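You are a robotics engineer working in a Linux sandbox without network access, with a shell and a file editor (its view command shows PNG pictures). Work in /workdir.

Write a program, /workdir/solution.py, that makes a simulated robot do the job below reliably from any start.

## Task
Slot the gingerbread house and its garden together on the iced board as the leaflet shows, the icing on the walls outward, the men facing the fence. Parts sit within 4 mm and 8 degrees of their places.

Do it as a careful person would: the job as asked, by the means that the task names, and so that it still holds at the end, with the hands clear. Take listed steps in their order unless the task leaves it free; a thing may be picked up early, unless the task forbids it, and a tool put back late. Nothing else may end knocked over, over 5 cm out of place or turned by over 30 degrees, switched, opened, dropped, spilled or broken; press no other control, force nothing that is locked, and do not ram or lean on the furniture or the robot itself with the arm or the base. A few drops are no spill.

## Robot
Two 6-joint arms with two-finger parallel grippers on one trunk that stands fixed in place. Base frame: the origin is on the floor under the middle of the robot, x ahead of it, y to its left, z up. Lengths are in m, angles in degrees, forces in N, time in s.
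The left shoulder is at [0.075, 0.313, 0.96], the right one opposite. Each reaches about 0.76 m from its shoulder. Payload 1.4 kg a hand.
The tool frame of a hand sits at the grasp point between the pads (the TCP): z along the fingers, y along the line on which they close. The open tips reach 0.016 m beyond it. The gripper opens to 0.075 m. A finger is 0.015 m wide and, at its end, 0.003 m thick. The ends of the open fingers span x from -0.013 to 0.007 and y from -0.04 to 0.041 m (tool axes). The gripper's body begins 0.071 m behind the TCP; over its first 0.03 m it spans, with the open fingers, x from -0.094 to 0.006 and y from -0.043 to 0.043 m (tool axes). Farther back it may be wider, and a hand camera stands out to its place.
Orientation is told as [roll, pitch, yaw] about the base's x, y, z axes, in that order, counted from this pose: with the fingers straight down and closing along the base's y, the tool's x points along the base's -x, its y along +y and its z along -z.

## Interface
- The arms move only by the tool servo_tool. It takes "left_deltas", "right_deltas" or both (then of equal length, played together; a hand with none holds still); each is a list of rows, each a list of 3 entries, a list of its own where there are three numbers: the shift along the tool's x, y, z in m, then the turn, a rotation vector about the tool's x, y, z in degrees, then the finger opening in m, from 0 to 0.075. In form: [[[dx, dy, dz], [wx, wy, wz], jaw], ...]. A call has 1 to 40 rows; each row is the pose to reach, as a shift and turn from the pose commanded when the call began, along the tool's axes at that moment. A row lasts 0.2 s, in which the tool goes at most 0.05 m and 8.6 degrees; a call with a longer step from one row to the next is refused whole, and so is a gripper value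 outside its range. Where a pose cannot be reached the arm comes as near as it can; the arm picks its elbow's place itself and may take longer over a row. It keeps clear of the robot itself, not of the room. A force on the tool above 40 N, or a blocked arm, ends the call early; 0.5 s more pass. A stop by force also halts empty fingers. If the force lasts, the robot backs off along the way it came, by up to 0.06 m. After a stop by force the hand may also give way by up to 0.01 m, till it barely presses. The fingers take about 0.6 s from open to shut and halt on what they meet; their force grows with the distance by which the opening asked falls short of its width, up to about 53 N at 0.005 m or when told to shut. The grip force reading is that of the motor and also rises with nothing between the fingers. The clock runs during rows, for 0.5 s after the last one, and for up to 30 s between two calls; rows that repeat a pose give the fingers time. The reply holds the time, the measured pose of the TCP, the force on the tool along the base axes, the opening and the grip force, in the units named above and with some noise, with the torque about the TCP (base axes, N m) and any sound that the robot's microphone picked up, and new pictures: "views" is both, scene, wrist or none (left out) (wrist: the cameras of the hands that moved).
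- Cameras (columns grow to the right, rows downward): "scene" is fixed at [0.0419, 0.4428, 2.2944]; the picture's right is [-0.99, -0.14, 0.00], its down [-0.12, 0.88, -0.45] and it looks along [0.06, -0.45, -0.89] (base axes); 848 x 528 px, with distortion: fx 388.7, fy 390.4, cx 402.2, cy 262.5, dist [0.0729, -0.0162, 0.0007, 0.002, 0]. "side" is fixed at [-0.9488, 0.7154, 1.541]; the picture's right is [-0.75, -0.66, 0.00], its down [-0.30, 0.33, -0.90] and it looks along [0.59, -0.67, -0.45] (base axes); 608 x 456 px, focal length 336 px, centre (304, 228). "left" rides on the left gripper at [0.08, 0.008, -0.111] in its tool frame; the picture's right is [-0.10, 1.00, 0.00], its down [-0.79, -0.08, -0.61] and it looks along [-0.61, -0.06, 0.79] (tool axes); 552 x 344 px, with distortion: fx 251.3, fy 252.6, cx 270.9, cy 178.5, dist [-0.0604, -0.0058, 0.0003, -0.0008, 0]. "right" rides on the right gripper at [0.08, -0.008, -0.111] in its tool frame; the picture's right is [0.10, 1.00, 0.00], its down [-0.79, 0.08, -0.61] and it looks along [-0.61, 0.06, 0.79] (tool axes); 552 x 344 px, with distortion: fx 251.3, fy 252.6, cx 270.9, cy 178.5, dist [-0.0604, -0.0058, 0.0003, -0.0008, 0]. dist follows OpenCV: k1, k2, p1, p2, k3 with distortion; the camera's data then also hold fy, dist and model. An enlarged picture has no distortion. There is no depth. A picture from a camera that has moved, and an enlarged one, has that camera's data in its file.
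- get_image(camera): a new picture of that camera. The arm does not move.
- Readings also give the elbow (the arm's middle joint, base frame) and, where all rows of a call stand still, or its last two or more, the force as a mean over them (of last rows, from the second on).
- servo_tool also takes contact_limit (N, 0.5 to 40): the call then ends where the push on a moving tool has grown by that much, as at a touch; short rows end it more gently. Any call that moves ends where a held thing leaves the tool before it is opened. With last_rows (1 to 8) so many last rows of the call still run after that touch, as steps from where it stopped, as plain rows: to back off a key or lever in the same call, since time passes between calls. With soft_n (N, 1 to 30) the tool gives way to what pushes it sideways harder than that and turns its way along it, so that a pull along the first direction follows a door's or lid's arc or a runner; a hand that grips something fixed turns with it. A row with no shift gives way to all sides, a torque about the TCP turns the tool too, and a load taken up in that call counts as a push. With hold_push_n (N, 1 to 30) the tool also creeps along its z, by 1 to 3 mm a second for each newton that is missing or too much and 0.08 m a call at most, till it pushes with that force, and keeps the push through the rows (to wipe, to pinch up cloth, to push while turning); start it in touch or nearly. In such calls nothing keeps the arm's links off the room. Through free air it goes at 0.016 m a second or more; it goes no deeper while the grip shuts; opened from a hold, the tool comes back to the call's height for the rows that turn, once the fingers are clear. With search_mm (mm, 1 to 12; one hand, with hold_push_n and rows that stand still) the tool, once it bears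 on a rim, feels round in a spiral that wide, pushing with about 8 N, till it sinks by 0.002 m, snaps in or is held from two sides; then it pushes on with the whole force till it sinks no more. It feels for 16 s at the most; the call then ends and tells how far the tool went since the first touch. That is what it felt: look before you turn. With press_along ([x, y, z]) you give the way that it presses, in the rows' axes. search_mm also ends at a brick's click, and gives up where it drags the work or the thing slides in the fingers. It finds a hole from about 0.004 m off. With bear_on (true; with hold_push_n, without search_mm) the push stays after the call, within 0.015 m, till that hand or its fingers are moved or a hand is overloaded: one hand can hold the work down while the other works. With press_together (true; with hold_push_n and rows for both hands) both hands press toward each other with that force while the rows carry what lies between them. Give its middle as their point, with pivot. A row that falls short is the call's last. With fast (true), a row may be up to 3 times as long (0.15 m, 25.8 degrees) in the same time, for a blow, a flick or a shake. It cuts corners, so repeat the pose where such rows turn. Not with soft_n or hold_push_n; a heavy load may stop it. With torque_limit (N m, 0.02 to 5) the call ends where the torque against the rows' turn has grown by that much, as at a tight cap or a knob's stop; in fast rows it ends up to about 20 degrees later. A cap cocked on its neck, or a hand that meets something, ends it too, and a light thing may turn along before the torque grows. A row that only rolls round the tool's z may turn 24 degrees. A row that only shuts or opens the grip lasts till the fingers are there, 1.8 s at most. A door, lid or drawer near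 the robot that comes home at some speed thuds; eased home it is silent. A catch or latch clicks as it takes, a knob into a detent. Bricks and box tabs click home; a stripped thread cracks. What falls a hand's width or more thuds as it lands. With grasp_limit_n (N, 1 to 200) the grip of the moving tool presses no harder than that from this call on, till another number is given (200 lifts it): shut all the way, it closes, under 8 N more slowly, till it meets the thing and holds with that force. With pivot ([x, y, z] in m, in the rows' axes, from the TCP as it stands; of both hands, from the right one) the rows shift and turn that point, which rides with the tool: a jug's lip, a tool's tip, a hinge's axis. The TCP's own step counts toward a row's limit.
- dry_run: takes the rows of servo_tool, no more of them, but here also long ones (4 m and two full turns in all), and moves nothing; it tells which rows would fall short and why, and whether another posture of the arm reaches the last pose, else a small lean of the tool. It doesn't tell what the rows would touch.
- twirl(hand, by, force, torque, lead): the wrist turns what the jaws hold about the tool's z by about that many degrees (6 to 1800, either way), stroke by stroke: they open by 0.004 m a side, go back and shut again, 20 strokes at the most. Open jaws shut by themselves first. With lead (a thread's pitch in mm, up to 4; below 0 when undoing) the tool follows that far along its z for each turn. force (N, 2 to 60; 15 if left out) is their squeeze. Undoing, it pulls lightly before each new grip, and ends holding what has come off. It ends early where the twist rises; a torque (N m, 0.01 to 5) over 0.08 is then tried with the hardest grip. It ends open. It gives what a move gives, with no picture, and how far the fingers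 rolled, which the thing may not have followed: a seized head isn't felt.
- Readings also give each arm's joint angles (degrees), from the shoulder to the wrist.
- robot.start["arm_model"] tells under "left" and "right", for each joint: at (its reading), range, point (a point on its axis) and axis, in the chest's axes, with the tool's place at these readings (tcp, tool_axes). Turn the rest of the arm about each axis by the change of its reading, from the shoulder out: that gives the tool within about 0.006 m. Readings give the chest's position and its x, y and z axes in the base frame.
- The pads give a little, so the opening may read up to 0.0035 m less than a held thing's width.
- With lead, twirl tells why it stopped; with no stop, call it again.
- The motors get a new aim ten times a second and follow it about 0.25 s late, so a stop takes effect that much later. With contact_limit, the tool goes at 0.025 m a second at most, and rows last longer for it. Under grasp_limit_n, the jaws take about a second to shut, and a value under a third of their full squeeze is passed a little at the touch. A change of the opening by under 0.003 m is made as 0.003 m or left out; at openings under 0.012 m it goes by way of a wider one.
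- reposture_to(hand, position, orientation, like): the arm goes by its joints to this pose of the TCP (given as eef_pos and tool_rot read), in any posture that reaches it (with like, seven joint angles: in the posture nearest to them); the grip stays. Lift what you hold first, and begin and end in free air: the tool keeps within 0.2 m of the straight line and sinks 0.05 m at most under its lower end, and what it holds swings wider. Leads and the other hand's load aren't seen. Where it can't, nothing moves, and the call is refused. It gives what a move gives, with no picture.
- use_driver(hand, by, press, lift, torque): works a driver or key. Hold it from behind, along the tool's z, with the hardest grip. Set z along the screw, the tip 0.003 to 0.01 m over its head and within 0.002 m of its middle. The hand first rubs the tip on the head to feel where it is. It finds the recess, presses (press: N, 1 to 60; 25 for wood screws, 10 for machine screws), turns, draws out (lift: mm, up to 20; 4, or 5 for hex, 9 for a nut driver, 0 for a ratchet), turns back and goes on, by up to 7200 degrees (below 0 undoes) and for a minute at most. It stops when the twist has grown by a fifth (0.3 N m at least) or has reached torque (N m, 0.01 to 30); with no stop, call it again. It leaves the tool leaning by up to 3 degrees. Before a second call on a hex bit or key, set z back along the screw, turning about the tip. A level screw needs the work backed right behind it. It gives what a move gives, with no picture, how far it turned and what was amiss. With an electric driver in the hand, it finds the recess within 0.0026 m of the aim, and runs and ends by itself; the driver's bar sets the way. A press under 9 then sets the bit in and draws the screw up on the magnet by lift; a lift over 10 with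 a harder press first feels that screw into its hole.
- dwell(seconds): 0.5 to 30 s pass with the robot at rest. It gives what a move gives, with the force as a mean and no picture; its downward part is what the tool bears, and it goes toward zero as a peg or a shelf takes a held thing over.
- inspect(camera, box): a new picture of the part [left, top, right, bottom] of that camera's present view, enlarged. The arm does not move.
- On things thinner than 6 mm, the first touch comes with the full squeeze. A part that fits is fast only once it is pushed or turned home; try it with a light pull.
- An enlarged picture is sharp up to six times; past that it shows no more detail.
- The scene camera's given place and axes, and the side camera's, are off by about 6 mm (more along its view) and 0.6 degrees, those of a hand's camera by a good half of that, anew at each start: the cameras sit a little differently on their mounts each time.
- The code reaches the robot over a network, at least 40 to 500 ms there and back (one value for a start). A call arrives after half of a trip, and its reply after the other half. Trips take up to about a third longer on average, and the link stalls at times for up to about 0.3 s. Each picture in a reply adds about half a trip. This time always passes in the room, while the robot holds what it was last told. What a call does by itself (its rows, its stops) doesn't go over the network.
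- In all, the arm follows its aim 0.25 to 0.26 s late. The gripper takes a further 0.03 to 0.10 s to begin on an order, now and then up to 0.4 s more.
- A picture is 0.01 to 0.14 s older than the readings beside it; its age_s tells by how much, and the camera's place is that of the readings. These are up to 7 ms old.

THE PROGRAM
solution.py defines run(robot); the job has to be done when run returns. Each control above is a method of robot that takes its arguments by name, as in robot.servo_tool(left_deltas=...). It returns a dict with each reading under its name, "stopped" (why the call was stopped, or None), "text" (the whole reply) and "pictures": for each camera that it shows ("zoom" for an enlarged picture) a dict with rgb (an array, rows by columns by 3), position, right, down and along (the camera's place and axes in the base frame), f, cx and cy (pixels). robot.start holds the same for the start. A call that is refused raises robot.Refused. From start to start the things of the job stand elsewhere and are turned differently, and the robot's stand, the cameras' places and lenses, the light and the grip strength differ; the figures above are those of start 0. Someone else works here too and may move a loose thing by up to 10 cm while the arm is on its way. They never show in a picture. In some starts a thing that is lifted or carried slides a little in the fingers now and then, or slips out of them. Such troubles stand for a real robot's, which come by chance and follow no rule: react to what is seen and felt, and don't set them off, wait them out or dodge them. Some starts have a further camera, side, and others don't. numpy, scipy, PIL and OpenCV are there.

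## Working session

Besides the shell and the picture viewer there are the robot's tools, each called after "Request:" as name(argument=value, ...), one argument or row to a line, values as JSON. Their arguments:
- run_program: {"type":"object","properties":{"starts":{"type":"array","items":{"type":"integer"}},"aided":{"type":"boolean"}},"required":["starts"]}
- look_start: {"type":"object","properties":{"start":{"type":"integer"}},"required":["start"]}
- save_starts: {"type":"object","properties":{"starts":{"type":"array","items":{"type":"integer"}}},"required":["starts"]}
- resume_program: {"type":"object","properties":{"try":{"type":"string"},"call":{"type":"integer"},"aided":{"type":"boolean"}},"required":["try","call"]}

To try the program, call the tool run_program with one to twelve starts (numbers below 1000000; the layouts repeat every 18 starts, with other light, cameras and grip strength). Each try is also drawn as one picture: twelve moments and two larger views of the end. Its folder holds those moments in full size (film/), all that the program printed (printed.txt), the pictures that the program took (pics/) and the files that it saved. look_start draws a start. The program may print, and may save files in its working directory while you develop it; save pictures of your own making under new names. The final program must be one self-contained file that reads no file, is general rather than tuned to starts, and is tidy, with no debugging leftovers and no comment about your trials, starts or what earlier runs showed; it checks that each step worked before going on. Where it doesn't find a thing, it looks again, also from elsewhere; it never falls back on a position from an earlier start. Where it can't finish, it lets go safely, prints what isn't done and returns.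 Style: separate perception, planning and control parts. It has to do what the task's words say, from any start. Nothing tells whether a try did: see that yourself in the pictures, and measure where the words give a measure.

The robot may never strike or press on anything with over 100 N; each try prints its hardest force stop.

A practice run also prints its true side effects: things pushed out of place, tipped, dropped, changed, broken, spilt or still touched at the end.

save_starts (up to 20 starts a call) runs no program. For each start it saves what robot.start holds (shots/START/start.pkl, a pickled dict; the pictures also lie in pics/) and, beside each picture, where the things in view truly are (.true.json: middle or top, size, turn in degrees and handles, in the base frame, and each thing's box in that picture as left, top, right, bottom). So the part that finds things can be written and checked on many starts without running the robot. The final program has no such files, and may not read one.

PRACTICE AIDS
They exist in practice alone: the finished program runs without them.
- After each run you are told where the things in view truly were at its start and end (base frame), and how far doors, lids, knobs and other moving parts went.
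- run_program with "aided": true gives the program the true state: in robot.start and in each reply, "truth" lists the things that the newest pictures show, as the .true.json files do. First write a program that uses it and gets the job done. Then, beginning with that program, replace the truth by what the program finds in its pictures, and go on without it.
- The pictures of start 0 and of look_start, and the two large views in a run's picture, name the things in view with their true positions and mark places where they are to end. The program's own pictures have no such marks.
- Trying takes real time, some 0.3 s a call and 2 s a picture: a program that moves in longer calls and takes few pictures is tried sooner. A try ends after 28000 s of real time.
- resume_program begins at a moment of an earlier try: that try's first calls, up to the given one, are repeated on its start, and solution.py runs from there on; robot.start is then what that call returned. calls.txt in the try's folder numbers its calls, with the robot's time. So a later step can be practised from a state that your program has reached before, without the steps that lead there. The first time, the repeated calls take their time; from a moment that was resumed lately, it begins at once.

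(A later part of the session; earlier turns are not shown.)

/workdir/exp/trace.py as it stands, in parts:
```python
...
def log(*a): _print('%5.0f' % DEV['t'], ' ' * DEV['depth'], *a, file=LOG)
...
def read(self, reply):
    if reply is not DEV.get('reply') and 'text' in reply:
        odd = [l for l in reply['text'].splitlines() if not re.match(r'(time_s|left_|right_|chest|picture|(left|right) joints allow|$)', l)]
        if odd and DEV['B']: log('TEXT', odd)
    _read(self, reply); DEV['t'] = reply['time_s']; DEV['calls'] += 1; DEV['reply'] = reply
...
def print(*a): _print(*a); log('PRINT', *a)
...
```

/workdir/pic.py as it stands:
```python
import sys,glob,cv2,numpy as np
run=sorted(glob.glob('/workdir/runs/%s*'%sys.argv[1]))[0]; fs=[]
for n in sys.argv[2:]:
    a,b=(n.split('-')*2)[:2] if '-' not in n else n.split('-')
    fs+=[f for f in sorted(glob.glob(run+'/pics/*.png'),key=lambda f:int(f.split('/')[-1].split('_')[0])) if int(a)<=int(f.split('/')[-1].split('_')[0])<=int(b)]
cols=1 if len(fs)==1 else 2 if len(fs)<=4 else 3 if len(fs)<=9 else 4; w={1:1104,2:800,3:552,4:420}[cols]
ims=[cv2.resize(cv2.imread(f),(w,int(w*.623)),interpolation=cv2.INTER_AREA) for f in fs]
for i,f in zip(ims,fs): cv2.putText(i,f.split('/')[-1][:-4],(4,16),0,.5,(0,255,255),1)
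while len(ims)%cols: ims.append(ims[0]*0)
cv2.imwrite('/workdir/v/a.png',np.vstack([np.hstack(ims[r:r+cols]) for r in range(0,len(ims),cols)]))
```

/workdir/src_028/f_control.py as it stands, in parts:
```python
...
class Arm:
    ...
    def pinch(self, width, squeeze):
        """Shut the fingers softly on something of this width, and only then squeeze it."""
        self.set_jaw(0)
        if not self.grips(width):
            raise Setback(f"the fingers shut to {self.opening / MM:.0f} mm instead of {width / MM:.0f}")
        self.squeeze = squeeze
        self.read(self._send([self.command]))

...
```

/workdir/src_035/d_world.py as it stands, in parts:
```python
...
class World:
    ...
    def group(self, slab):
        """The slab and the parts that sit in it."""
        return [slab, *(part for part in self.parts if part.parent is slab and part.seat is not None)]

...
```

```bash
cd /workdir
for r in runs/03[346]_*; do k=${r##*start}; echo -n "$((k%18)) "; awk '$1<200' $r/log.txt | grep -E 'refit_loose .* ridge stick True' | tail -1 | sed -E 's/.*mid/mid/' | cut -c1-70 | tr '\n' ' '; awk '$1<260' $r/log.txt | grep -c 'carry ridge stick right rack done'; done | sort -n | awk '{k=$1; if(!(k in s)){print; s[k]=1}}'; sed -n 61,140p exp/sim.py; cat exp/simdrop.py
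```

```text
0 mid [ 354.3 -199.2  765.4] yaw 170 up [  0.  -0. 100.] #14  1
1 mid [ 254.3 -267.2  771.8] yaw -140 up [ -0.   0. 100.] #11  0
2 mid [188.1  25.  748.9] yaw 68 up [  0.  -0. 100.] #20  0
3 mid [ 252.4 -120.7  750.1] yaw -65 up [ -0.   0. 100.] #13  1
4 mid [ 333.1 -200.7  764.4] yaw 73 up [  0.  -0. 100.] #14  1
5 mid [ 276.4 -101.6  751.6] yaw -102 up [ -0.  -0. 100.] #13  1
6 mid [ 428.4 -334.8  764.7] yaw 100 up [ -0.  -0. 100.] #14  1
7 mid [266.7 -78.2 753.2] yaw 73 up [  0.1   0.  100. ] #15  1
8 mid [353.  -26.6 749.8] yaw 49 up [  0.1   0.  100. ] #17  1
9 mid [ 306.  -250.   767.9] yaw -177 up [  0.   0. 100.] #10 (0.6s) 0
10 mid [ 267.4 -167.   766.4] yaw 133 up [ -0.  -0. 100.] #14  1
11 mid [ 422.1 -283.2  764.7] yaw 2 up [ -0.   0. 100.] #13  1
12 mid [ 365.1 -289.   768.9] yaw 76 up [ -0.   0. 100.] #13  0
13 mid [ 437.9 -373.4  767.3] yaw -146 up [ -0.  -0. 100.] #13  1
14 mid [ 228.3 -276.2  769.6] yaw -17 up [  0.  -0. 100.] #12  0
15 mid [ 223.2 -216.5  772.3] yaw -19 up [ -0.   0. 100.] #12  0
16 mid [268.7 -55.8 760.2] yaw 111 up [-18.9  -5.4  98. ] #18  1
17 mid [ 332.6 -165.4  760. ] yaw -98 up [16.9 -0.3 98.6] #14  1
def ch(self,slab,st):
    r=_ch(self,slab,st); S['cur'].setdefault('h',[]).append('%s(%.0f,%.0f)t%.0f %d/%d'%(r[1].name[0],*r[2][:2,3]*1e3,np.arcsin(r[2][2,0])/DEG,r[5],len(st))); return r
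Planner.choose_handle=ch
_cs=Planner.choose_slant
def cs(self,st,att):
    r=_cs(self,st,att); S['cur']['slants']=len({id(_cs(self,st,k)) for k in range(8)}); T=st.slanted(r,st.part.kind.entry)
    S['cur']['smarg']=st.arm.margin(st.arm.solve(T)); S['cur']['sroom']=self.room(apply(T,self.hand_points(st.arm)),[st.part,st.slab,*self.hands,*st.part.rests_on]).min()*1e3; return r
Planner.choose_slant=cs
_w=Builder.watch
def watch(self,arm,later):
    w=_w(self,arm,later); part=arm.load
    if w is None: S['cur']['NOWATCH']=1; return w
    eye=w.camera.world[:3,3]; pts=apply(part.world,part.shape.sparse); lens=self.eyes.latest[w]
    S['cur']['face']=abs(unit(pts.mean(0)-eye)@arm.tool.world[:3,1])*100
    sc=[b for b in self.world.scene() if b is not part and b is not w.tool]
    S['cur']['vis']=(lens.shows(lens.project(pts))&~hidden(eye,pts,sc)).mean()*100
    return w
Builder.watch=watch
_rt=Planner.route
def rt(self,arm,goal):
    try: return _rt(self,arm,goal)
    except Setback:
        import traceback; print('ROUTE',arm.name,arm.joints/DEG,goal/DEG,[f.name for f in traceback.extract_stack()[-6:-2]]); raise
Planner.route=rt
def sfind(self,part):
    if part.local is not None and getattr(part,'laid',0):
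        c=part.middle; part.parent=None; part.local=pose(*c[:2],self.world.floor(c),1.)@part.kind.resting[min(1,len(part.kind.resting)-1)]; part.hang_on(self.world.support(c)); part.laid=0
    part.found=True
Builder.find=sfind
_pd=Builder.put_down
def pd(self,arm):
    p=arm.load; _pd(self,arm); p.laid=1; S['cur'].setdefault('h',[]).append('PUT %s %s'%(p.name,p.middle[:2]/MM))
Builder.put_down=pd
_p=Builder.persist
def persist(self,what,step,tries):
    old=S['cur']; S['cur']=c={}; t=time.process_time(); r=_p(self,what,step,S.get('tries',1)); S['cur']=old
    bad=not r or c.get('room',9)<3 or c.get('marg',9)<2.9 or c.get('miss',0)>2 or 'NOWATCH' in c or c.get('vis',99)<40 or c.get('score',9)<3 or c.get('smarg',9)<3 or c.get('sroom',9)<1
    if c and(V or bad or 'h' in c): print('  %-13s'%what,'' if r else 'FAILED',' '.join('%s %s'%(k,v if k=='h' else '%.0f'%v) for k,v in c.items()),'%.0fs'%(time.process_time()-t))
    if not r:
        for p in self.world.parts:
            if p.name==what: p.parent,p.local,p.seat=self.world.board,p.goal,p.goal; p.found=p.checked=True; [setattr(a,'load',None) for a in self.arms.values()]
    return True
Builder.persist=persist
STICKS={2:(.213,-.066,50),3:(.27,-.05,100),5:(.28,-.05,80),7:(.29,-.05,120),8:(.37,0,90),16:(.28,.05,70),17:(.34,-.05,100)}
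def setup(n,seed):
    class R: start=pickle.load(open(f'shots/{n}/start.pkl','rb'))
    B=S['B']=Builder(R()); W=B.world; g=layout(n); rnd=np.random.default_rng(seed*100+n); S.update(cur={},travel=False,rows=0)
    def survey():
        for arm in B.arms.values():
            arm.offsets=rnd.normal(0,2.5*DEG,6)*(seed>0); arm.reckon(); p=B.eyes.latest[arm]=Picture(R.start['pictures'][arm.name],arm.camera); p.block(arm.tool,0.075)
        for slab,nm in zip(W.slabs,('iced cake board','door gable','window gable')):
            t=g(nm)[0]; slab.local=pose(*t['centre'][:2],W.table+slab.height,t['yaw']*DEG)
            for b in W.group(slab): b.found=True
        for p,t in zip(W.parts[5:7],g('gingerbread roof')):
            p.local=pose(*t['centre'][:2],t['centre'][2]-.0115,t['yaw']*DEG,t['tilt']*DEG); p.found=True; p.hang_on(W.support(p.world[:3,3]))
        p=W.parts[7]; p.found=True
        if n in STICKS: p.local=pose(*STICKS[n][:2],W.table+.006,STICKS[n][2]*DEG)
        else: p.parent=W.racks['right']; p.local=placed(-111.5,-179,8,126) if n==13 else p.home if n not in(4,6,12) else placed(-60,-87,6,10)
        W.note_extent()
    B.survey=survey; B.first_look=lambda:None; return B
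if __name__=='__main__':
    seed=int(sys.argv[2]) if len(sys.argv)>2 else 0
    for n in (range(18) if sys.argv[1]=='all' else map(int,sys.argv[1].split(','))):
        print('layout',n,flush=True); B=setup(n,seed); B.build(); B.tidy_up()
import sys; ARGS=sys.argv[1:]; __name__='x'
exec(open('/workdir/exp/sim.py').read())
for n in map(int,ARGS[0].split(',')):
    B=setup(n,int(ARGS[1])); B.survey(); W=B.world; rnd=np.random.default_rng(n+int(ARGS[1])*50); print('layout',n)
    with __import__('contextlib').redirect_stdout(None):
        for slab in W.slabs[::-1]: B.persist('x',lambda:B.arrange(slab),1)
    for p in W.parts[:int(os.environ.get("N",16))]:
        if not p.lies:
            for t in range(300):
                c=apply(W.racks[p.hand].world@p.home,np.zeros(3))+rnd.uniform(-.07,.07,3)*(1+t/100)
                T=pose(*c[:2],W.floor(c),rnd.uniform(0,7))@p.kind.resting[1+rnd.integers(2)]; pts=apply(T,p.shape.sparse)
                if len({W.floor(q) for q in pts[::5]})==1 and min(o.shape.distance(apply(inverse(o.world),pts)).min() for o in W.others(p))>.003: break
            p.parent,p.local,p.seat=None,T,None; p.hang_on(W.support(c))
            print('%4.0f %4.0f'%tuple(c[:2]*1e3),end='')
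            V=1; S['tries']=3; B.persist(p.name,lambda:B.advance(p),1)
        else: p.parent,p.local,p.seat=W.board,p.goal,p.goal
```

```bash
cd /workdir && ls runs/035_start318/pics | grep png | sort -n | awk -F_ '$1>900 && $1<1330' | tr '\n' ' ' | sed 's/.png//g;s/_right/R/g;s/_left/L/g;s/_zoom/z/g' | cut -c1-1500; echo;  ls runs/035_start316/pics | grep png | sort -n | awk -F_ '$1>560 && $1<900' | tr '\n' ' ' | sed 's/.png//g;s/_right/R/g;s/_left/L/g;s/_zoom/z/g' | cut -c1-1500
```

```text
915L 916R 917z 950L 951z 953L 954z 957L 970L 971z 975L 976R 977z 1006L 1007z 1009L 1010z 1012L 1025L 1026z 1030L 1031R 1032z 1062L 1063z 1065L 1066z 1068L 1080L 1081z 1085L 1086R 1087z 1116L 1117z 1119L 1120z 1122L 1133L 1134z 1136L 1137z 1139L 1150L 1151z 1155L 1156R 1157z 1172L 1173z 1174z 1177R 1178z 1180R 1181z 1184L 1197R 1198L 1199z 1202L 1210R 1211L 1212z 1218R 1219z 1222R 1238L 1239R 1240z 1243R 1252L 1253R 1254z 1268L 1269z 1272R 1273z 1276L 1289R 1290L 1291z 1295L 1305L 1306z 1309R 1324L 1325R 1326z 1329R 

572R 580R 581z 584L 585z 588R 589z 603L 604R 605z 615L 616z 617z 618z 621R 622z 624R 625z 629L 636L 637z 639L 645L 646z 648L 653L 654z 657L 663L 664z 666L 681R 682L 683z 687L 696R 697L 698z 704R 705L 706z 722R 723z 727R 740L 741R 742z 756L 757z 758z 761R 762z 766L 781R 782L 783z 786L 802L 803z 806R 819L 820R 821z 824R 836R 837z 841L 854R 855L 856z 859L 867L 876R 877L 878z 887R 888L 889z 895R 896L 897z 
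```

```bash
cd /workdir && python pic.py 035_start318 917 951 954 977 1007 1010 1032 1087 1120 1134 1157 1173 1178 1199 1212 1219
```

```text
(no output)
```

View /workdir/v/a.png

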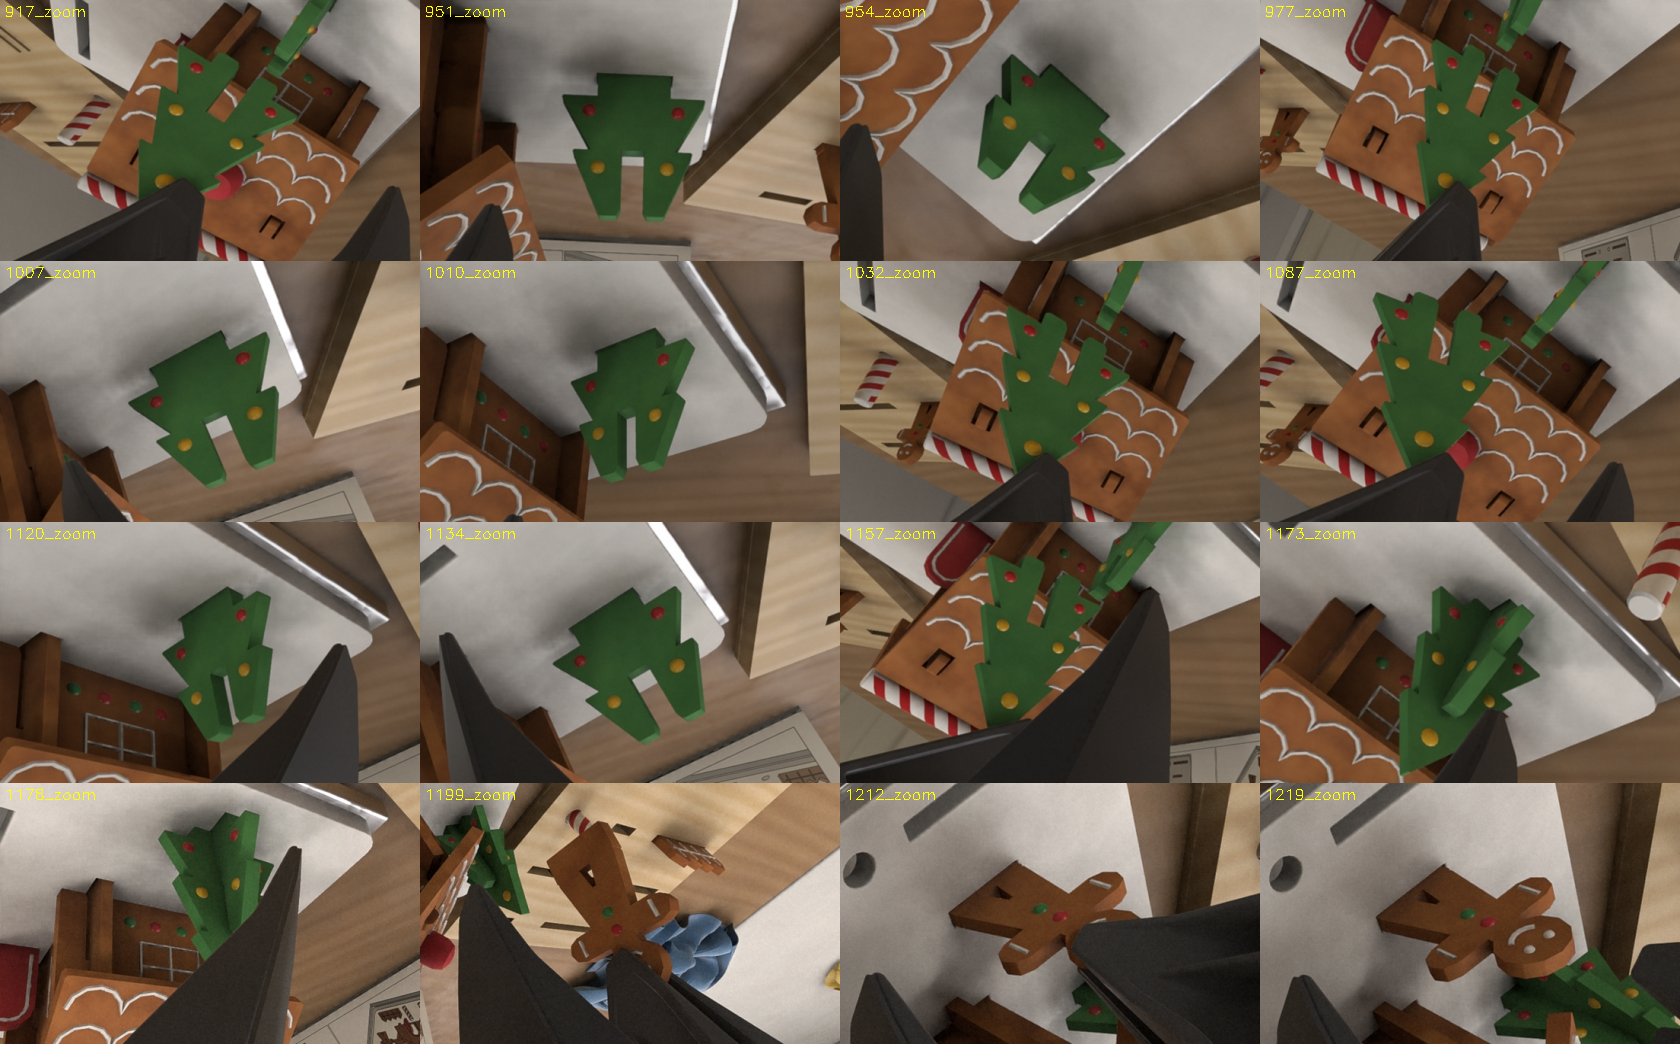

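```bash
cd /workdir && grep -n "push\|line\|work_home" exp/trace.py | head; cat > /tmp/t2.py <<'E'
import glob,re,sys
part=sys.argv[1]
for r in sorted(glob.glob('/workdir/runs/03[346]_*')):
    L=open(r+'/log.txt').read().split('\n'); on=False; out=[]
    for l in L:
        if '> carry %s board'%part in l: on=True
        elif on and ('> carry' in l or 'advance' in l): on=False
        if on and '> work_home' in l: seq=[]; out.append(seq); w=True
        m=re.search(r'(push|line) +\[(.*?)\]',l)
        if on and out and m and w: seq.append((m.group(1),[float(x) for x in m.group(2).split()]))
        if on and re.search(r'\d +work_home ',l): w=False
    s=''
    for seq in out:
        st=[seq[i-1][1] for i in range(1,len(seq)) if seq[i][0]=='line' and seq[i-1][0]=='push' and seq[i-1][1][2]<58]
        s+=' | '+' '.join('(%.0f,%.0f,h%.0f)'%tuple(v[:3]) for v in st)+' end(%.1f,%.1f,h%.0f)'%tuple(seq[-1][1][:3])
    print(r[-12:].replace('_start',':'),s[:200])
E
python /tmp/t2.py 'tall tree'
```

```text
5:np.set_printoptions(precision=1, suppress=True, linewidth=200)
54:        odd = [l for l in reply['text'].splitlines() if not re.match(r'(time_s|left_|right_|chest|picture|(left|right) joints allow|$)', l)]
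79:traced(Arm, 'push', lambda s, r, *a: err(s))
80:traced(Arm, 'line', lambda s, r, *a: err(s))
91:traced(Seating, 'work_home', lambda s, r: r, lambda s: None)
113:    except Exception: log(traceback.format_exc()); print(traceback.format_exc().splitlines()[-1])
033:108  |  end(-1.2,-1.6,h2)
033:109  |  end(0.5,0.2,h-0)
033:114  |  end(-1.2,-0.5,h-0)
033:116  |  end(-1.9,-1.2,h1)
033:117  | (6,2,h29) end(1.3,2.4,h0)
033:118  |  end(-1.9,-0.4,h1)
033:120  |  end(-2.0,-1.4,h-1)
033:121  |  end(1.8,0.5,h0)
033:123  |  end(-0.2,-0.4,h1)
/033:14 
s/033:2 
s/033:4  | (4,-1,h12) (5,2,h19) (3,0,h22) (-0,-3,h30) end(-3.2,-2.0,h30) | (3,-1,h18) (-1,-2,h30) (2,-1,h24) (3,-3,h11) end(1.1,0.8,h0)
034:200  |  end(0.4,0.2,h1)
034:201  |  end(-0.0,0.5,h-0)
034:202  |  end(0.2,-0.4,h-0)
034:203  |  end(2.2,0.4,h-1)
034:204  |  end(1.2,-0.2,h-0)
034:205  |  end(0.8,1.5,h-1)
034:206  |  end(-0.8,-0.2,h0)
034:209  |  end(0.1,0.3,h1)
034:211  |  end(-0.3,0.1,h2)
034:212  |  end(-1.0,-0.6,h1)
034:214  |  end(-1.4,-0.2,h0)
034:215  |  end(-0.8,0.6,h-0)
036:316  |  end(-0.2,1.1,h1)
036:318  |  end(-1.4,-0.5,h1)
036:326  |  end(-1.3,-1.0,h-0)
036:340  |  end(-1.1,-1.2,h0)
```

```bash
cd /workdir && awk '/> carry tall tree board/{on=1} on{print} /advance tall tree checked/{on=0}' runs/033_start4/log.txt | grep -v -E 'choose_view|set_jaw|track' | cut -c1-175 | head -110; sed -n 60,92p exp/trace.py | cut -c1-230
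```

```text
 1156   > carry tall tree board
 1156    > grasp tall tree
 1156     > grasp tall tree
 1156       grip right std score 5.7 lean 35 open 31 ()
 1167       find right right rack False 0.78,0.64,0.65,0.46,0.57,0.30,0.23,0.51,0.38 0.492 -0.332 -91.7 [ 0.7  0.3 -0.1 -3.3  1.   0.5] #97 (1.1s)
 1167      refit_seated right tall tree False 0.06 [0.0 0.0 0.0 0.0 0.0 0.0] #98 
 1174      examine right tall tree 0.80 [-1.5 4.0 -0.4 -7.1 -0.2 -0.1] OFF #99 
 1178      examine right tall tree 0.73 [-0.2 2.5 1.0 -4.2 1.2 0.4] OFF #100 
 1197      shut  5.2 
 1210       find right board True 0.35,0.38,0.60,0.77,0.15,0.29,0.17,0.19,0.13 0.373 0.020 -73.6 [ 0.7  0.3 -0.1 -3.3  0.9  0.5] #101 (1.7s)
 1210     align right left tall tree board True 0.67 hold [0.4 0.1 -0.7 -0.5 -0.4 -0.4] [0.3 -1.0 0.1 -1.2 -0.2 0.3] #102 #103 (3.0s)
 1210    > work_home 
 1216     line  [4.0 -1.6 65.4 -0.3 0.6 0.4] 
 1217     push  [2.5 -2.6 66.3 -0.5 0.4 0.4] 
 1218     push  [6.1 -0.1 62.7 -0.0 -0.6 0.4] 
 1219     line  [-1.5 -2.6 64.7 -0.5 1.0 0.1] 
 1221     line  [-1.6 -4.7 64.8 -0.9 0.9 0.2] 
 1222     push  [9.3 6.1 49.7 1.0 -1.0 0.1] 
 1223     push  [4.1 0.8 43.0 -0.1 0.1 0.2] 
 1225     push  [0.5 -2.0 38.1 -0.4 0.4 0.2] 
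 1226     push  [4.4 1.5 27.4 -0.0 -0.1 0.2] 
 1227     push  [-2.5 -4.5 26.4 -1.1 1.1 0.1] 
 1229     push  [7.2 1.8 21.1 0.2 -0.8 0.3] 
 1230     push  [2.6 0.5 14.4 -0.1 0.1 0.1] 
 1231     push  [-3.4 -4.6 15.1 -1.1 1.2 0.1] 
 1233     push  [4.2 -0.6 12.1 -0.4 -0.4 0.3] 
 1234     line  [-1.1 -0.8 28.5 -1.0 1.2 -0.1] 
 1235     push  [-0.1 -1.4 27.9 -1.1 1.0 0.1] 
 1237     push  [7.3 3.8 23.0 -0.1 -0.5 0.2] 
 1238     push  [0.7 0.9 20.4 -0.4 0.6 -0.1] 
 1240     push  [5.3 1.5 19.0 -0.3 -0.3 0.2] 
 1241     line  [-0.7 -0.1 28.1 -0.2 0.4 -0.1] 
 1242     push  [-3.0 -3.7 26.1 -0.7 0.6 0.0] 
 1244     push  [3.0 0.2 22.2 0.1 -0.6 0.1] 
 1245     line  [-0.2 -5.2 42.9 -1.3 1.2 -0.0] 
 1246     push  [1.0 -2.9 39.4 -0.8 0.8 -0.1] 
 1248     push  [8.1 1.9 32.6 0.4 -0.8 0.1] 
 1249     push  [-0.6 -1.9 30.2 -0.4 1.0 -0.2] 
 1251     push  [-0.1 -2.7 30.4 -0.5 0.8 -0.1] 
 1252     line  [1.5 1.6 32.1 -0.1 -0.0 -0.1] 
 1253     push  [-2.8 -1.0 28.8 -0.6 0.9 0.4] 
 1255     push  [-3.2 -2.0 29.9 -1.0 0.8 -0.0] 
 1255    work_home  False 
 1255  PRINT tall tree: it does not go in
 1258   line  [0.1 -0.0 78.7 -0.5 0.9 -0.0] 
 1258  > advance short tree
 1269   examine left short tree 0.75 [0.3 6.4 -0.4 -12.4 0.0 -1.3] OFF #104 
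 1273   examine left short tree 0.71 [-0.8 5.3 0.6 -8.7 -0.8 -0.8] OFF #105 
 1273   > straighten short tree
 1273    > grasp short tree
 1273     > grasp short tree
 1273       grip left std score 11.9 lean 30 open 31 (False,)
 1278      refit_seated left short tree True 0.72 [0.2 -1.1 0.4 -11.3 -0.0 -1.3]  
 1289      line  [-0.9 -0.2 -0.8 -0.0 -0.0 0.1] 
 1290      line  [-2.3 -1.8 -1.8 -0.0 0.2 0.3] 
 1291      line  [1.0 0.4 1.5 0.1 -0.3 0.1] 
 1291     set_straight  [-0.7 2.3 0.4 -0.2 -0.3 0.0] 
 1296   straighten short tree done 
 1296  advance short tree open (2.3s)
 1296  > advance short tree
 1300   examine left short tree 0.85 [-0.0 0.6 -0.4 0.8 -0.0 -0.3] sits #106 
 1300  advance short tree checked (1.1s)
 1300  > advance tall tree
 1300   > carry tall tree board
 1316       find right board False 0.62,0.60,0.62,0.63,0.24,0.28,0.24,0.21,0.16 0.373 0.019 -73.5 [ 0.7  0.3 -0.1 -3.3  0.9  0.5] #107 (1.9s)
 1316     align right left tall tree board True 0.72 hold [0.7 -0.2 0.4 -1.1 -1.0 -1.3] [-0.1 0.8 -0.6 0.7 -0.1 -0.1] #108 #109 (3.2s)
 1316    > work_home 
 1321     line  [2.3 -0.7 72.5 -0.4 0.5 -0.2] 
 1322     push  [-3.9 -6.9 75.6 -1.5 1.5 0.2] 
 1324     push  [8.2 2.5 68.5 0.5 -1.1 0.4] 
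 1325     push  [3.6 0.8 60.3 0.2 -0.1 0.2] 
 1326     line  [3.0 0.4 61.0 0.1 0.0 0.2] 
 1327     line  [2.9 0.5 61.0 0.1 0.0 0.2] 
 1329     push  [2.2 -0.1 53.8 -0.0 0.1 0.2] 
 1330     push  [2.1 -0.2 46.7 -0.0 0.1 0.1] 
 1331     push  [0.6 -1.3 41.0 -0.3 0.4 0.1] 
 1333     push  [2.4 0.3 31.5 0.1 0.0 0.1] 
 1334     push  [1.9 -0.0 24.7 -0.1 0.2 0.1] 
 1335     push  [-1.8 -3.4 20.8 -0.6 0.7 0.1] 
 1337     push  [3.3 -0.7 18.5 -0.3 -0.4 0.2] 
 1338     line  [-3.0 -2.2 36.7 -1.2 1.4 -0.1] 
 1340     push  [0.7 1.1 31.6 -0.4 0.5 -0.1] 
 1341     push  [-2.2 -2.5 30.4 -1.0 1.0 0.0] 
 1342     push  [-0.7 -2.1 30.3 -0.9 0.6 0.2] 
 1344     line  [-2.4 -2.7 41.0 -0.8 0.6 -0.3] 
 1345     push  [-3.3 -3.4 40.4 -0.8 0.7 -0.3] 
 1346     push  [4.9 1.5 34.3 0.3 -1.1 0.3] 
 1348     push  [-0.1 0.1 27.0 -0.0 0.2 -0.2] 
 1349     push  [-6.4 -6.2 28.1 -1.2 1.3 -0.1] 
 1350     push  [2.5 -0.9 23.8 -0.1 -0.5 0.2] 
 1352     line  [1.7 -5.1 34.4 -0.6 0.7 -0.0] 
 1353     push  [0.3 -6.4 30.9 -0.7 0.8 -0.0] 
 1354     push  [6.9 -1.3 25.8 0.1 -0.9 0.2] 
 1356     push  [4.6 -0.8 15.4 -0.0 -0.1 -0.0] 
 1357     push  [-1.3 -6.0 12.5 -0.8 0.8 0.0] 
 1358     push  [3.0 -3.2 10.8 -0.3 -0.0 0.1] 
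 1360     line  [1.2 1.8 11.5 0.1 -0.3 -0.0] 
 1362     push  [-0.0 1.0 2.7 -0.1 0.1 0.2] 
 1363     push  [-1.6 -0.4 2.5 -0.2 0.3 0.2] 
 1364     push  [1.1 0.8 0.5 -0.0 -0.2 0.2] 
 1364    work_home  True 
 1365      line  [2.0 -2.4 2.3 -0.1 0.2 -0.1] 
 1367      line  [1.9 -2.8 2.5 -0.1 0.2 -0.1] 
 1368      line  [1.4 -3.8 2.6 -0.4 0.2 -0.0] 
 1368     set_straight  [1.6 3.0 -1.1 -0.3 -0.2 0.2] 
 1372      line  [0.6 -3.0 2.7 -0.3 0.2 0.1] 
 1373      line  [-0.5 -1.6 2.8 -0.3 0.2 0.1] 
 1374      line  [-0.4 -1.4 2.8 -0.3 0.2 0.1] 
 1374     set_straight  [0.3 1.9 -0.2 -0.3 -0.2 0.1] 
 1379   carry tall tree board done (4.1s)
_best = best_of
def best_of(fits):
    f = _best(fits); DEV['best'] = f.score if f else 0; return f
def quals(): return ','.join(DEV.pop('q', []))
traced(Eyes, 'track', lambda s, r, arm, slab: '%s %s %s res %s' % (r, quals(), slabs(slab), mmdeg(to_step(arm.residual))) + ('' if r else shot(arm, 'track')))
traced(Eyes, 'find', lambda s, r, arm, slab, *a: '%s %s %s %s %s' % (r, quals(), slabs(slab), arm.offsets / DEG, shot(arm, 'find')))
traced(Eyes, 'find_loose', lambda s, r, arm, part, *a: '%s %s %s z%.3f %s' % (r, quals(), slabs(part), part.world[2, 3], shot(arm, 'loose')))
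traced(Eyes, 'refit_loose', lambda s, r, arm, part, *a: '%s %s mid %s yaw %.0f up %s %s' % (r, quals(), part.middle / MM, yaw_of(part.world) / DEG, part.world[2, :3] * 100, shot(arm, 'refit')))
traced(Eyes, '_turned_round', lambda s, r, *a: '%s' % r)
traced(Eyes, 'refit_held', lambda s, r, arm, part: '%.2f res %s %s' % (DEV['best'], mmdeg(to_step(arm.residual)), shot(arm, 'held')))
traced(Eyes, 'refit_seated', lambda s, r, arm, part: '%s %.2f %s %s' % (r, DEV['fit'].score, mmdeg(gap(part.seat, part.local)), '' if r else shot(arm, 'refit')))
traced(Eyes, 'examine', lambda s, r, arm, part: '%.2f %s %s %s' % (r, mmdeg(np.r_[part.misplacement()]), 'sits' if part.sits() else 'OFF', shot(arm, 'exam')))
traced(Eyes, 'align', lambda s, r, arm, w, part, *a: '%s %.2f hold %s %s %s %s' % (r, DEV['fit'].quality(part) if part in DEV['fit'].tallies else -1, mmdeg(to_step(arm.hold.local)), ' '.join(mmdeg(gap(p.seat, p.local)) for p in pa
traced(Seating, 'set_straight', lambda s, r, *a: mmdeg(gap(s.tool(s.height()), s.arm.tool.world)))
traced(Builder, 'advance', lambda s, r, p: 'checked' if p.checked else 'open', lambda s, *a: None)
traced(Builder, 'straighten', lambda s, r, *a: 'done', lambda s, p: DEV.update(goal=p.seat, slab=p.parent))
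traced(Seating, 'sweep', lambda s, r, *a: s.offset() / MM, lambda s, *a: None)
traced(Seating, 'lies_home', lambda s, r: '%s %s' % (r, err(s.arm)))
traced(Seating, 'enter', lambda s, r: '%s corner %s aim %s' % (s.height() < 0.01, s.offset() / MM, s.aim[:2] / MM))
traced(Arm, 'push', lambda s, r, *a: err(s))
traced(Arm, 'line', lambda s, r, *a: err(s))
traced(Arm, 'shut', lambda s, r, *a: '%.1f' % (s.opening / MM))
traced(Arm, 'set_jaw', lambda s, r, *a: '%.1f' % (s.opening / MM))
def pname(k, p): return 'std' if p is k.pinch else ('edge%d' if p.dip else 'face%d') % k.pinches.index(p)
def gname(part, r): return r and '%s %s score %.1f lean %.0f open %.0f' % (r.arm.name, pname(part.kind, r.pinch), r.score, np.arccos(min(1, -r.pose[:3, 2] @ r.pinch.way)) / DEG, r.opening / MM)
traced(Builder, 'grasp', None, lambda s, part, r, *a: log('  grip', gname(part, r), a))
traced(Planner, 'choose_meeting', lambda s, r, g, *a: gname(g.load, r[1]))
traced(Builder, 'hand_over', lambda s, r, *a: 'done', lambda s, *a: None)
traced(Builder, 'review', lambda s, r: [p.name for p in s.world.pending()], lambda s: None)
traced(Builder, 'find', lambda s, r, *a: 'done', lambda s, *a: None)
traced(Planner, 'choose_view', lambda s, r, *a: '')
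traced(Seating, 'work_home', lambda s, r: r, lambda s: None)
traced(Builder, 'bring_over', lambda s, r, st: DEV.update(goal=st.goal, slab=st.slab))
```

```bash
cd /workdir && sed -n 36,58p exp/trace.py | cut -c1-260
```

```text
Eyes.enlarged = enlarged
def shot(arm, tag, extra=()):
    DEV['n'] += 1; B = DEV['B']; scene = B.world.scene(); z = DEV.get('zoom')
    for pic, end in ((B.eyes.latest[arm], ''), (z, '_z')):
        if pic is None or pic.camera is not arm.camera: continue
        cs = [Contour(pic, b, scene) for b in scene if b.shape is not GRIPPER]
        for c in cs: c.match(3)
        overlay(pic, cs, '%03d_%s%s' % (DEV['n'], tag, end))
        if end: DEV['zoom'] = None
    return '#%d' % DEV['n']
def err(arm):
    if arm.load is None or DEV['goal'] is None: return None
    return mmdeg(gap(DEV['slab'].world @ DEV['goal'], arm.load.world))
def slabs(s): return '%.3f %.3f %.1f' % (*s.world[:2, 3], yaw_of(s.world) / DEG)
_read = Arm.read
import re
def read(self, reply):
    if reply is not DEV.get('reply') and 'text' in reply:
        odd = [l for l in reply['text'].splitlines() if not re.match(r'(time_s|left_|right_|chest|picture|(left|right) joints allow|$)', l)]
        if odd and DEV['B']: log('TEXT', odd)
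    _read(self, reply); DEV['t'] = reply['time_s']; DEV['calls'] += 1; DEV['reply'] = reply
Arm.read = read
traced(Eyes, '_fit_slab', lambda s, r, *a: DEV.setdefault('q', []).append('%.2f' % r.score))
```

```bash
cd /workdir && grep -n -B8 -A6 'joints.pkl' exp/trace.py | cut -c1-240; cat exp/miss.py; python exp/miss.py 033_start4 1210 1256 | cut -c1-200 | head -40
```

```text
114-    print('t %.0f calls %d real %.0f cpu %.0f' % (DEV['t'], DEV['calls'], time.time() - t0, time.process_time()), 'fitted:', ''.join('0?1'[int(p.fitted) + int(p.fitted and p not in B.world.pending())] for p in B.world.parts))
115-def main(B):
116-    undone = B.build(); B.tidy_up(); print('undone', [p.name for p in undone])
117-JL = []
118-_follow = Arm.follow
119-def follow(self, path, free=False):
120-    m0 = self.motors.copy(); j0 = self.joints.copy(); _follow(self, path, free)
121-    JL.append(dict(t=DEV['t'], h=self.name, m0=m0, m=self.motors.copy(), c=self.command.copy(), free=free, want=path[-1] - j0, miss=self.joints - path[-1], n=len(path), load=self.load is not None, lag=self.friction.extra.copy()))
122:    if len(JL) % 20 == 0: pickle.dump(JL, open('joints.pkl', 'wb'))
123-Arm.follow = follow
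124-traced(Seating, 'allow_for_slide', lambda s, r: '%s %s' % (r, mmdeg(to_step(s.arm.hold.local))))
import sys,pickle; sys.path.insert(0,'.')
from lib import *
J=pickle.load(open('runs/%s/joints.pkl'%sys.argv[1],'rb'))
for t0,t1 in zip(sys.argv[2::2],sys.argv[3::2]):
  for j in J:
    if float(t0)<=j['t']<=float(t1):
        s=SIDES[j['h']]; A,B,C=tool_pose(s,np.array([j['m0'],j['m'],j['m']-j['miss']]))
        print('%.0f %s n%d moved %s miss %s'%(j['t'],j['h'][0],j['n'],np.round((B-A)[:3,3]*1e3,1),np.round((B-C)[:3,3]*1e3,1)))
  print()
1210 l n9 moved [  81.8 -102.9  -25.8] miss [-0.4  0.4  1.6]
1216 r n2 moved [ 0.5  0.1 -4.9] miss [-4.8 -0.   3.5]
1217 r n2 moved [ 1.1  0.7 -0.1] miss [-3.4  1.1  4.2]
1218 r n2 moved [-1.7 -2.4 -3.4] miss [-1.5  2.4  6.6]
1219 r n1 moved [5.6 3.5 2.6] miss [-0.2  2.1  3.5]
1221 r n1 moved [-0.6  1.8 -0.1] miss [-0.4  3.6  3.5]
1222 r n2 moved [ -5.6 -10.7 -14.8] miss [-6.3 -6.7 -5.5]
1223 r n2 moved [ 1.9  5.3 -7.7] miss [-3.7 -2.   2.5]
1225 r n2 moved [ 2.9  3.2 -4.6] miss [-1.3  1.2  4.3]
1226 r n2 moved [ -2.2  -4.1 -10.6] miss [-3.7 -2.5 -1.4]
1227 r n2 moved [ 3.7  6.  -1.7] miss [0.2 3.4 7.9]
1229 r n2 moved [-5.9 -6.7 -4.6] miss [-1.5  1.1  5. ]
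1230 r n2 moved [ 3.2  2.1 -7. ] miss [-2.5 -1.2  2.5]
1231 r n2 moved [3.4 4.9 0.3] miss [0.9 3.7 9.7]
1233 r n2 moved [-4.8 -4.7 -2.5] miss [0.4 3.6 7. ]
1234 r n2 moved [ 3.8  0.2 17.3] miss [ 0.8  1.5 10. ]
1235 r n2 moved [-2.2  0.9 -1.5] miss [-0.   1.7  8.4]
1237 r n2 moved [-4.3 -5.4 -5.1] miss [-0.3  0.7  5.2]
1238 r n2 moved [ 4.8  4.5 -2.3] miss [0.1 0.3 6.6]
1240 r n2 moved [-3.5 -2.2 -1.6] miss [1.  3.1 8.6]
1241 r n3 moved [ 3.8  4.  10.5] miss [-0.9 -2.   3. ]
1242 r n2 moved [ 0.6  4.5 -3.3] miss [0.3 1.4 7.1]
1244 r n2 moved [-4.  -4.9 -4.1] miss [0.7 1.6 6.3]
1245 r n2 moved [ 0.4  3.6 21.5] miss [-0.3  2.  14.3]
1246 r n2 moved [ 1.3 -3.  -4.3] miss [-0.6  0.3  5.5]
1248 r n2 moved [-4.1 -4.1 -6.4] miss [-0.5 -0.1  3.4]
1249 r n2 moved [ 5.8  4.6 -2.6] miss [0.9 0.3 6.7]
1251 r n2 moved [-0.5  0.1 -0. ] miss [ 4.3  5.  10. ]
1252 r n2 moved [ 0.8 -3.9  2.6] miss [-2.8 -0.8 -4.3]
1253 r n2 moved [ 2.6  3.2 -3.1] miss [-0.5  2.   5.7]
1255 r n2 moved [-0.   0.2 -0.1] miss [ 3.8  6.7 10.9]
```

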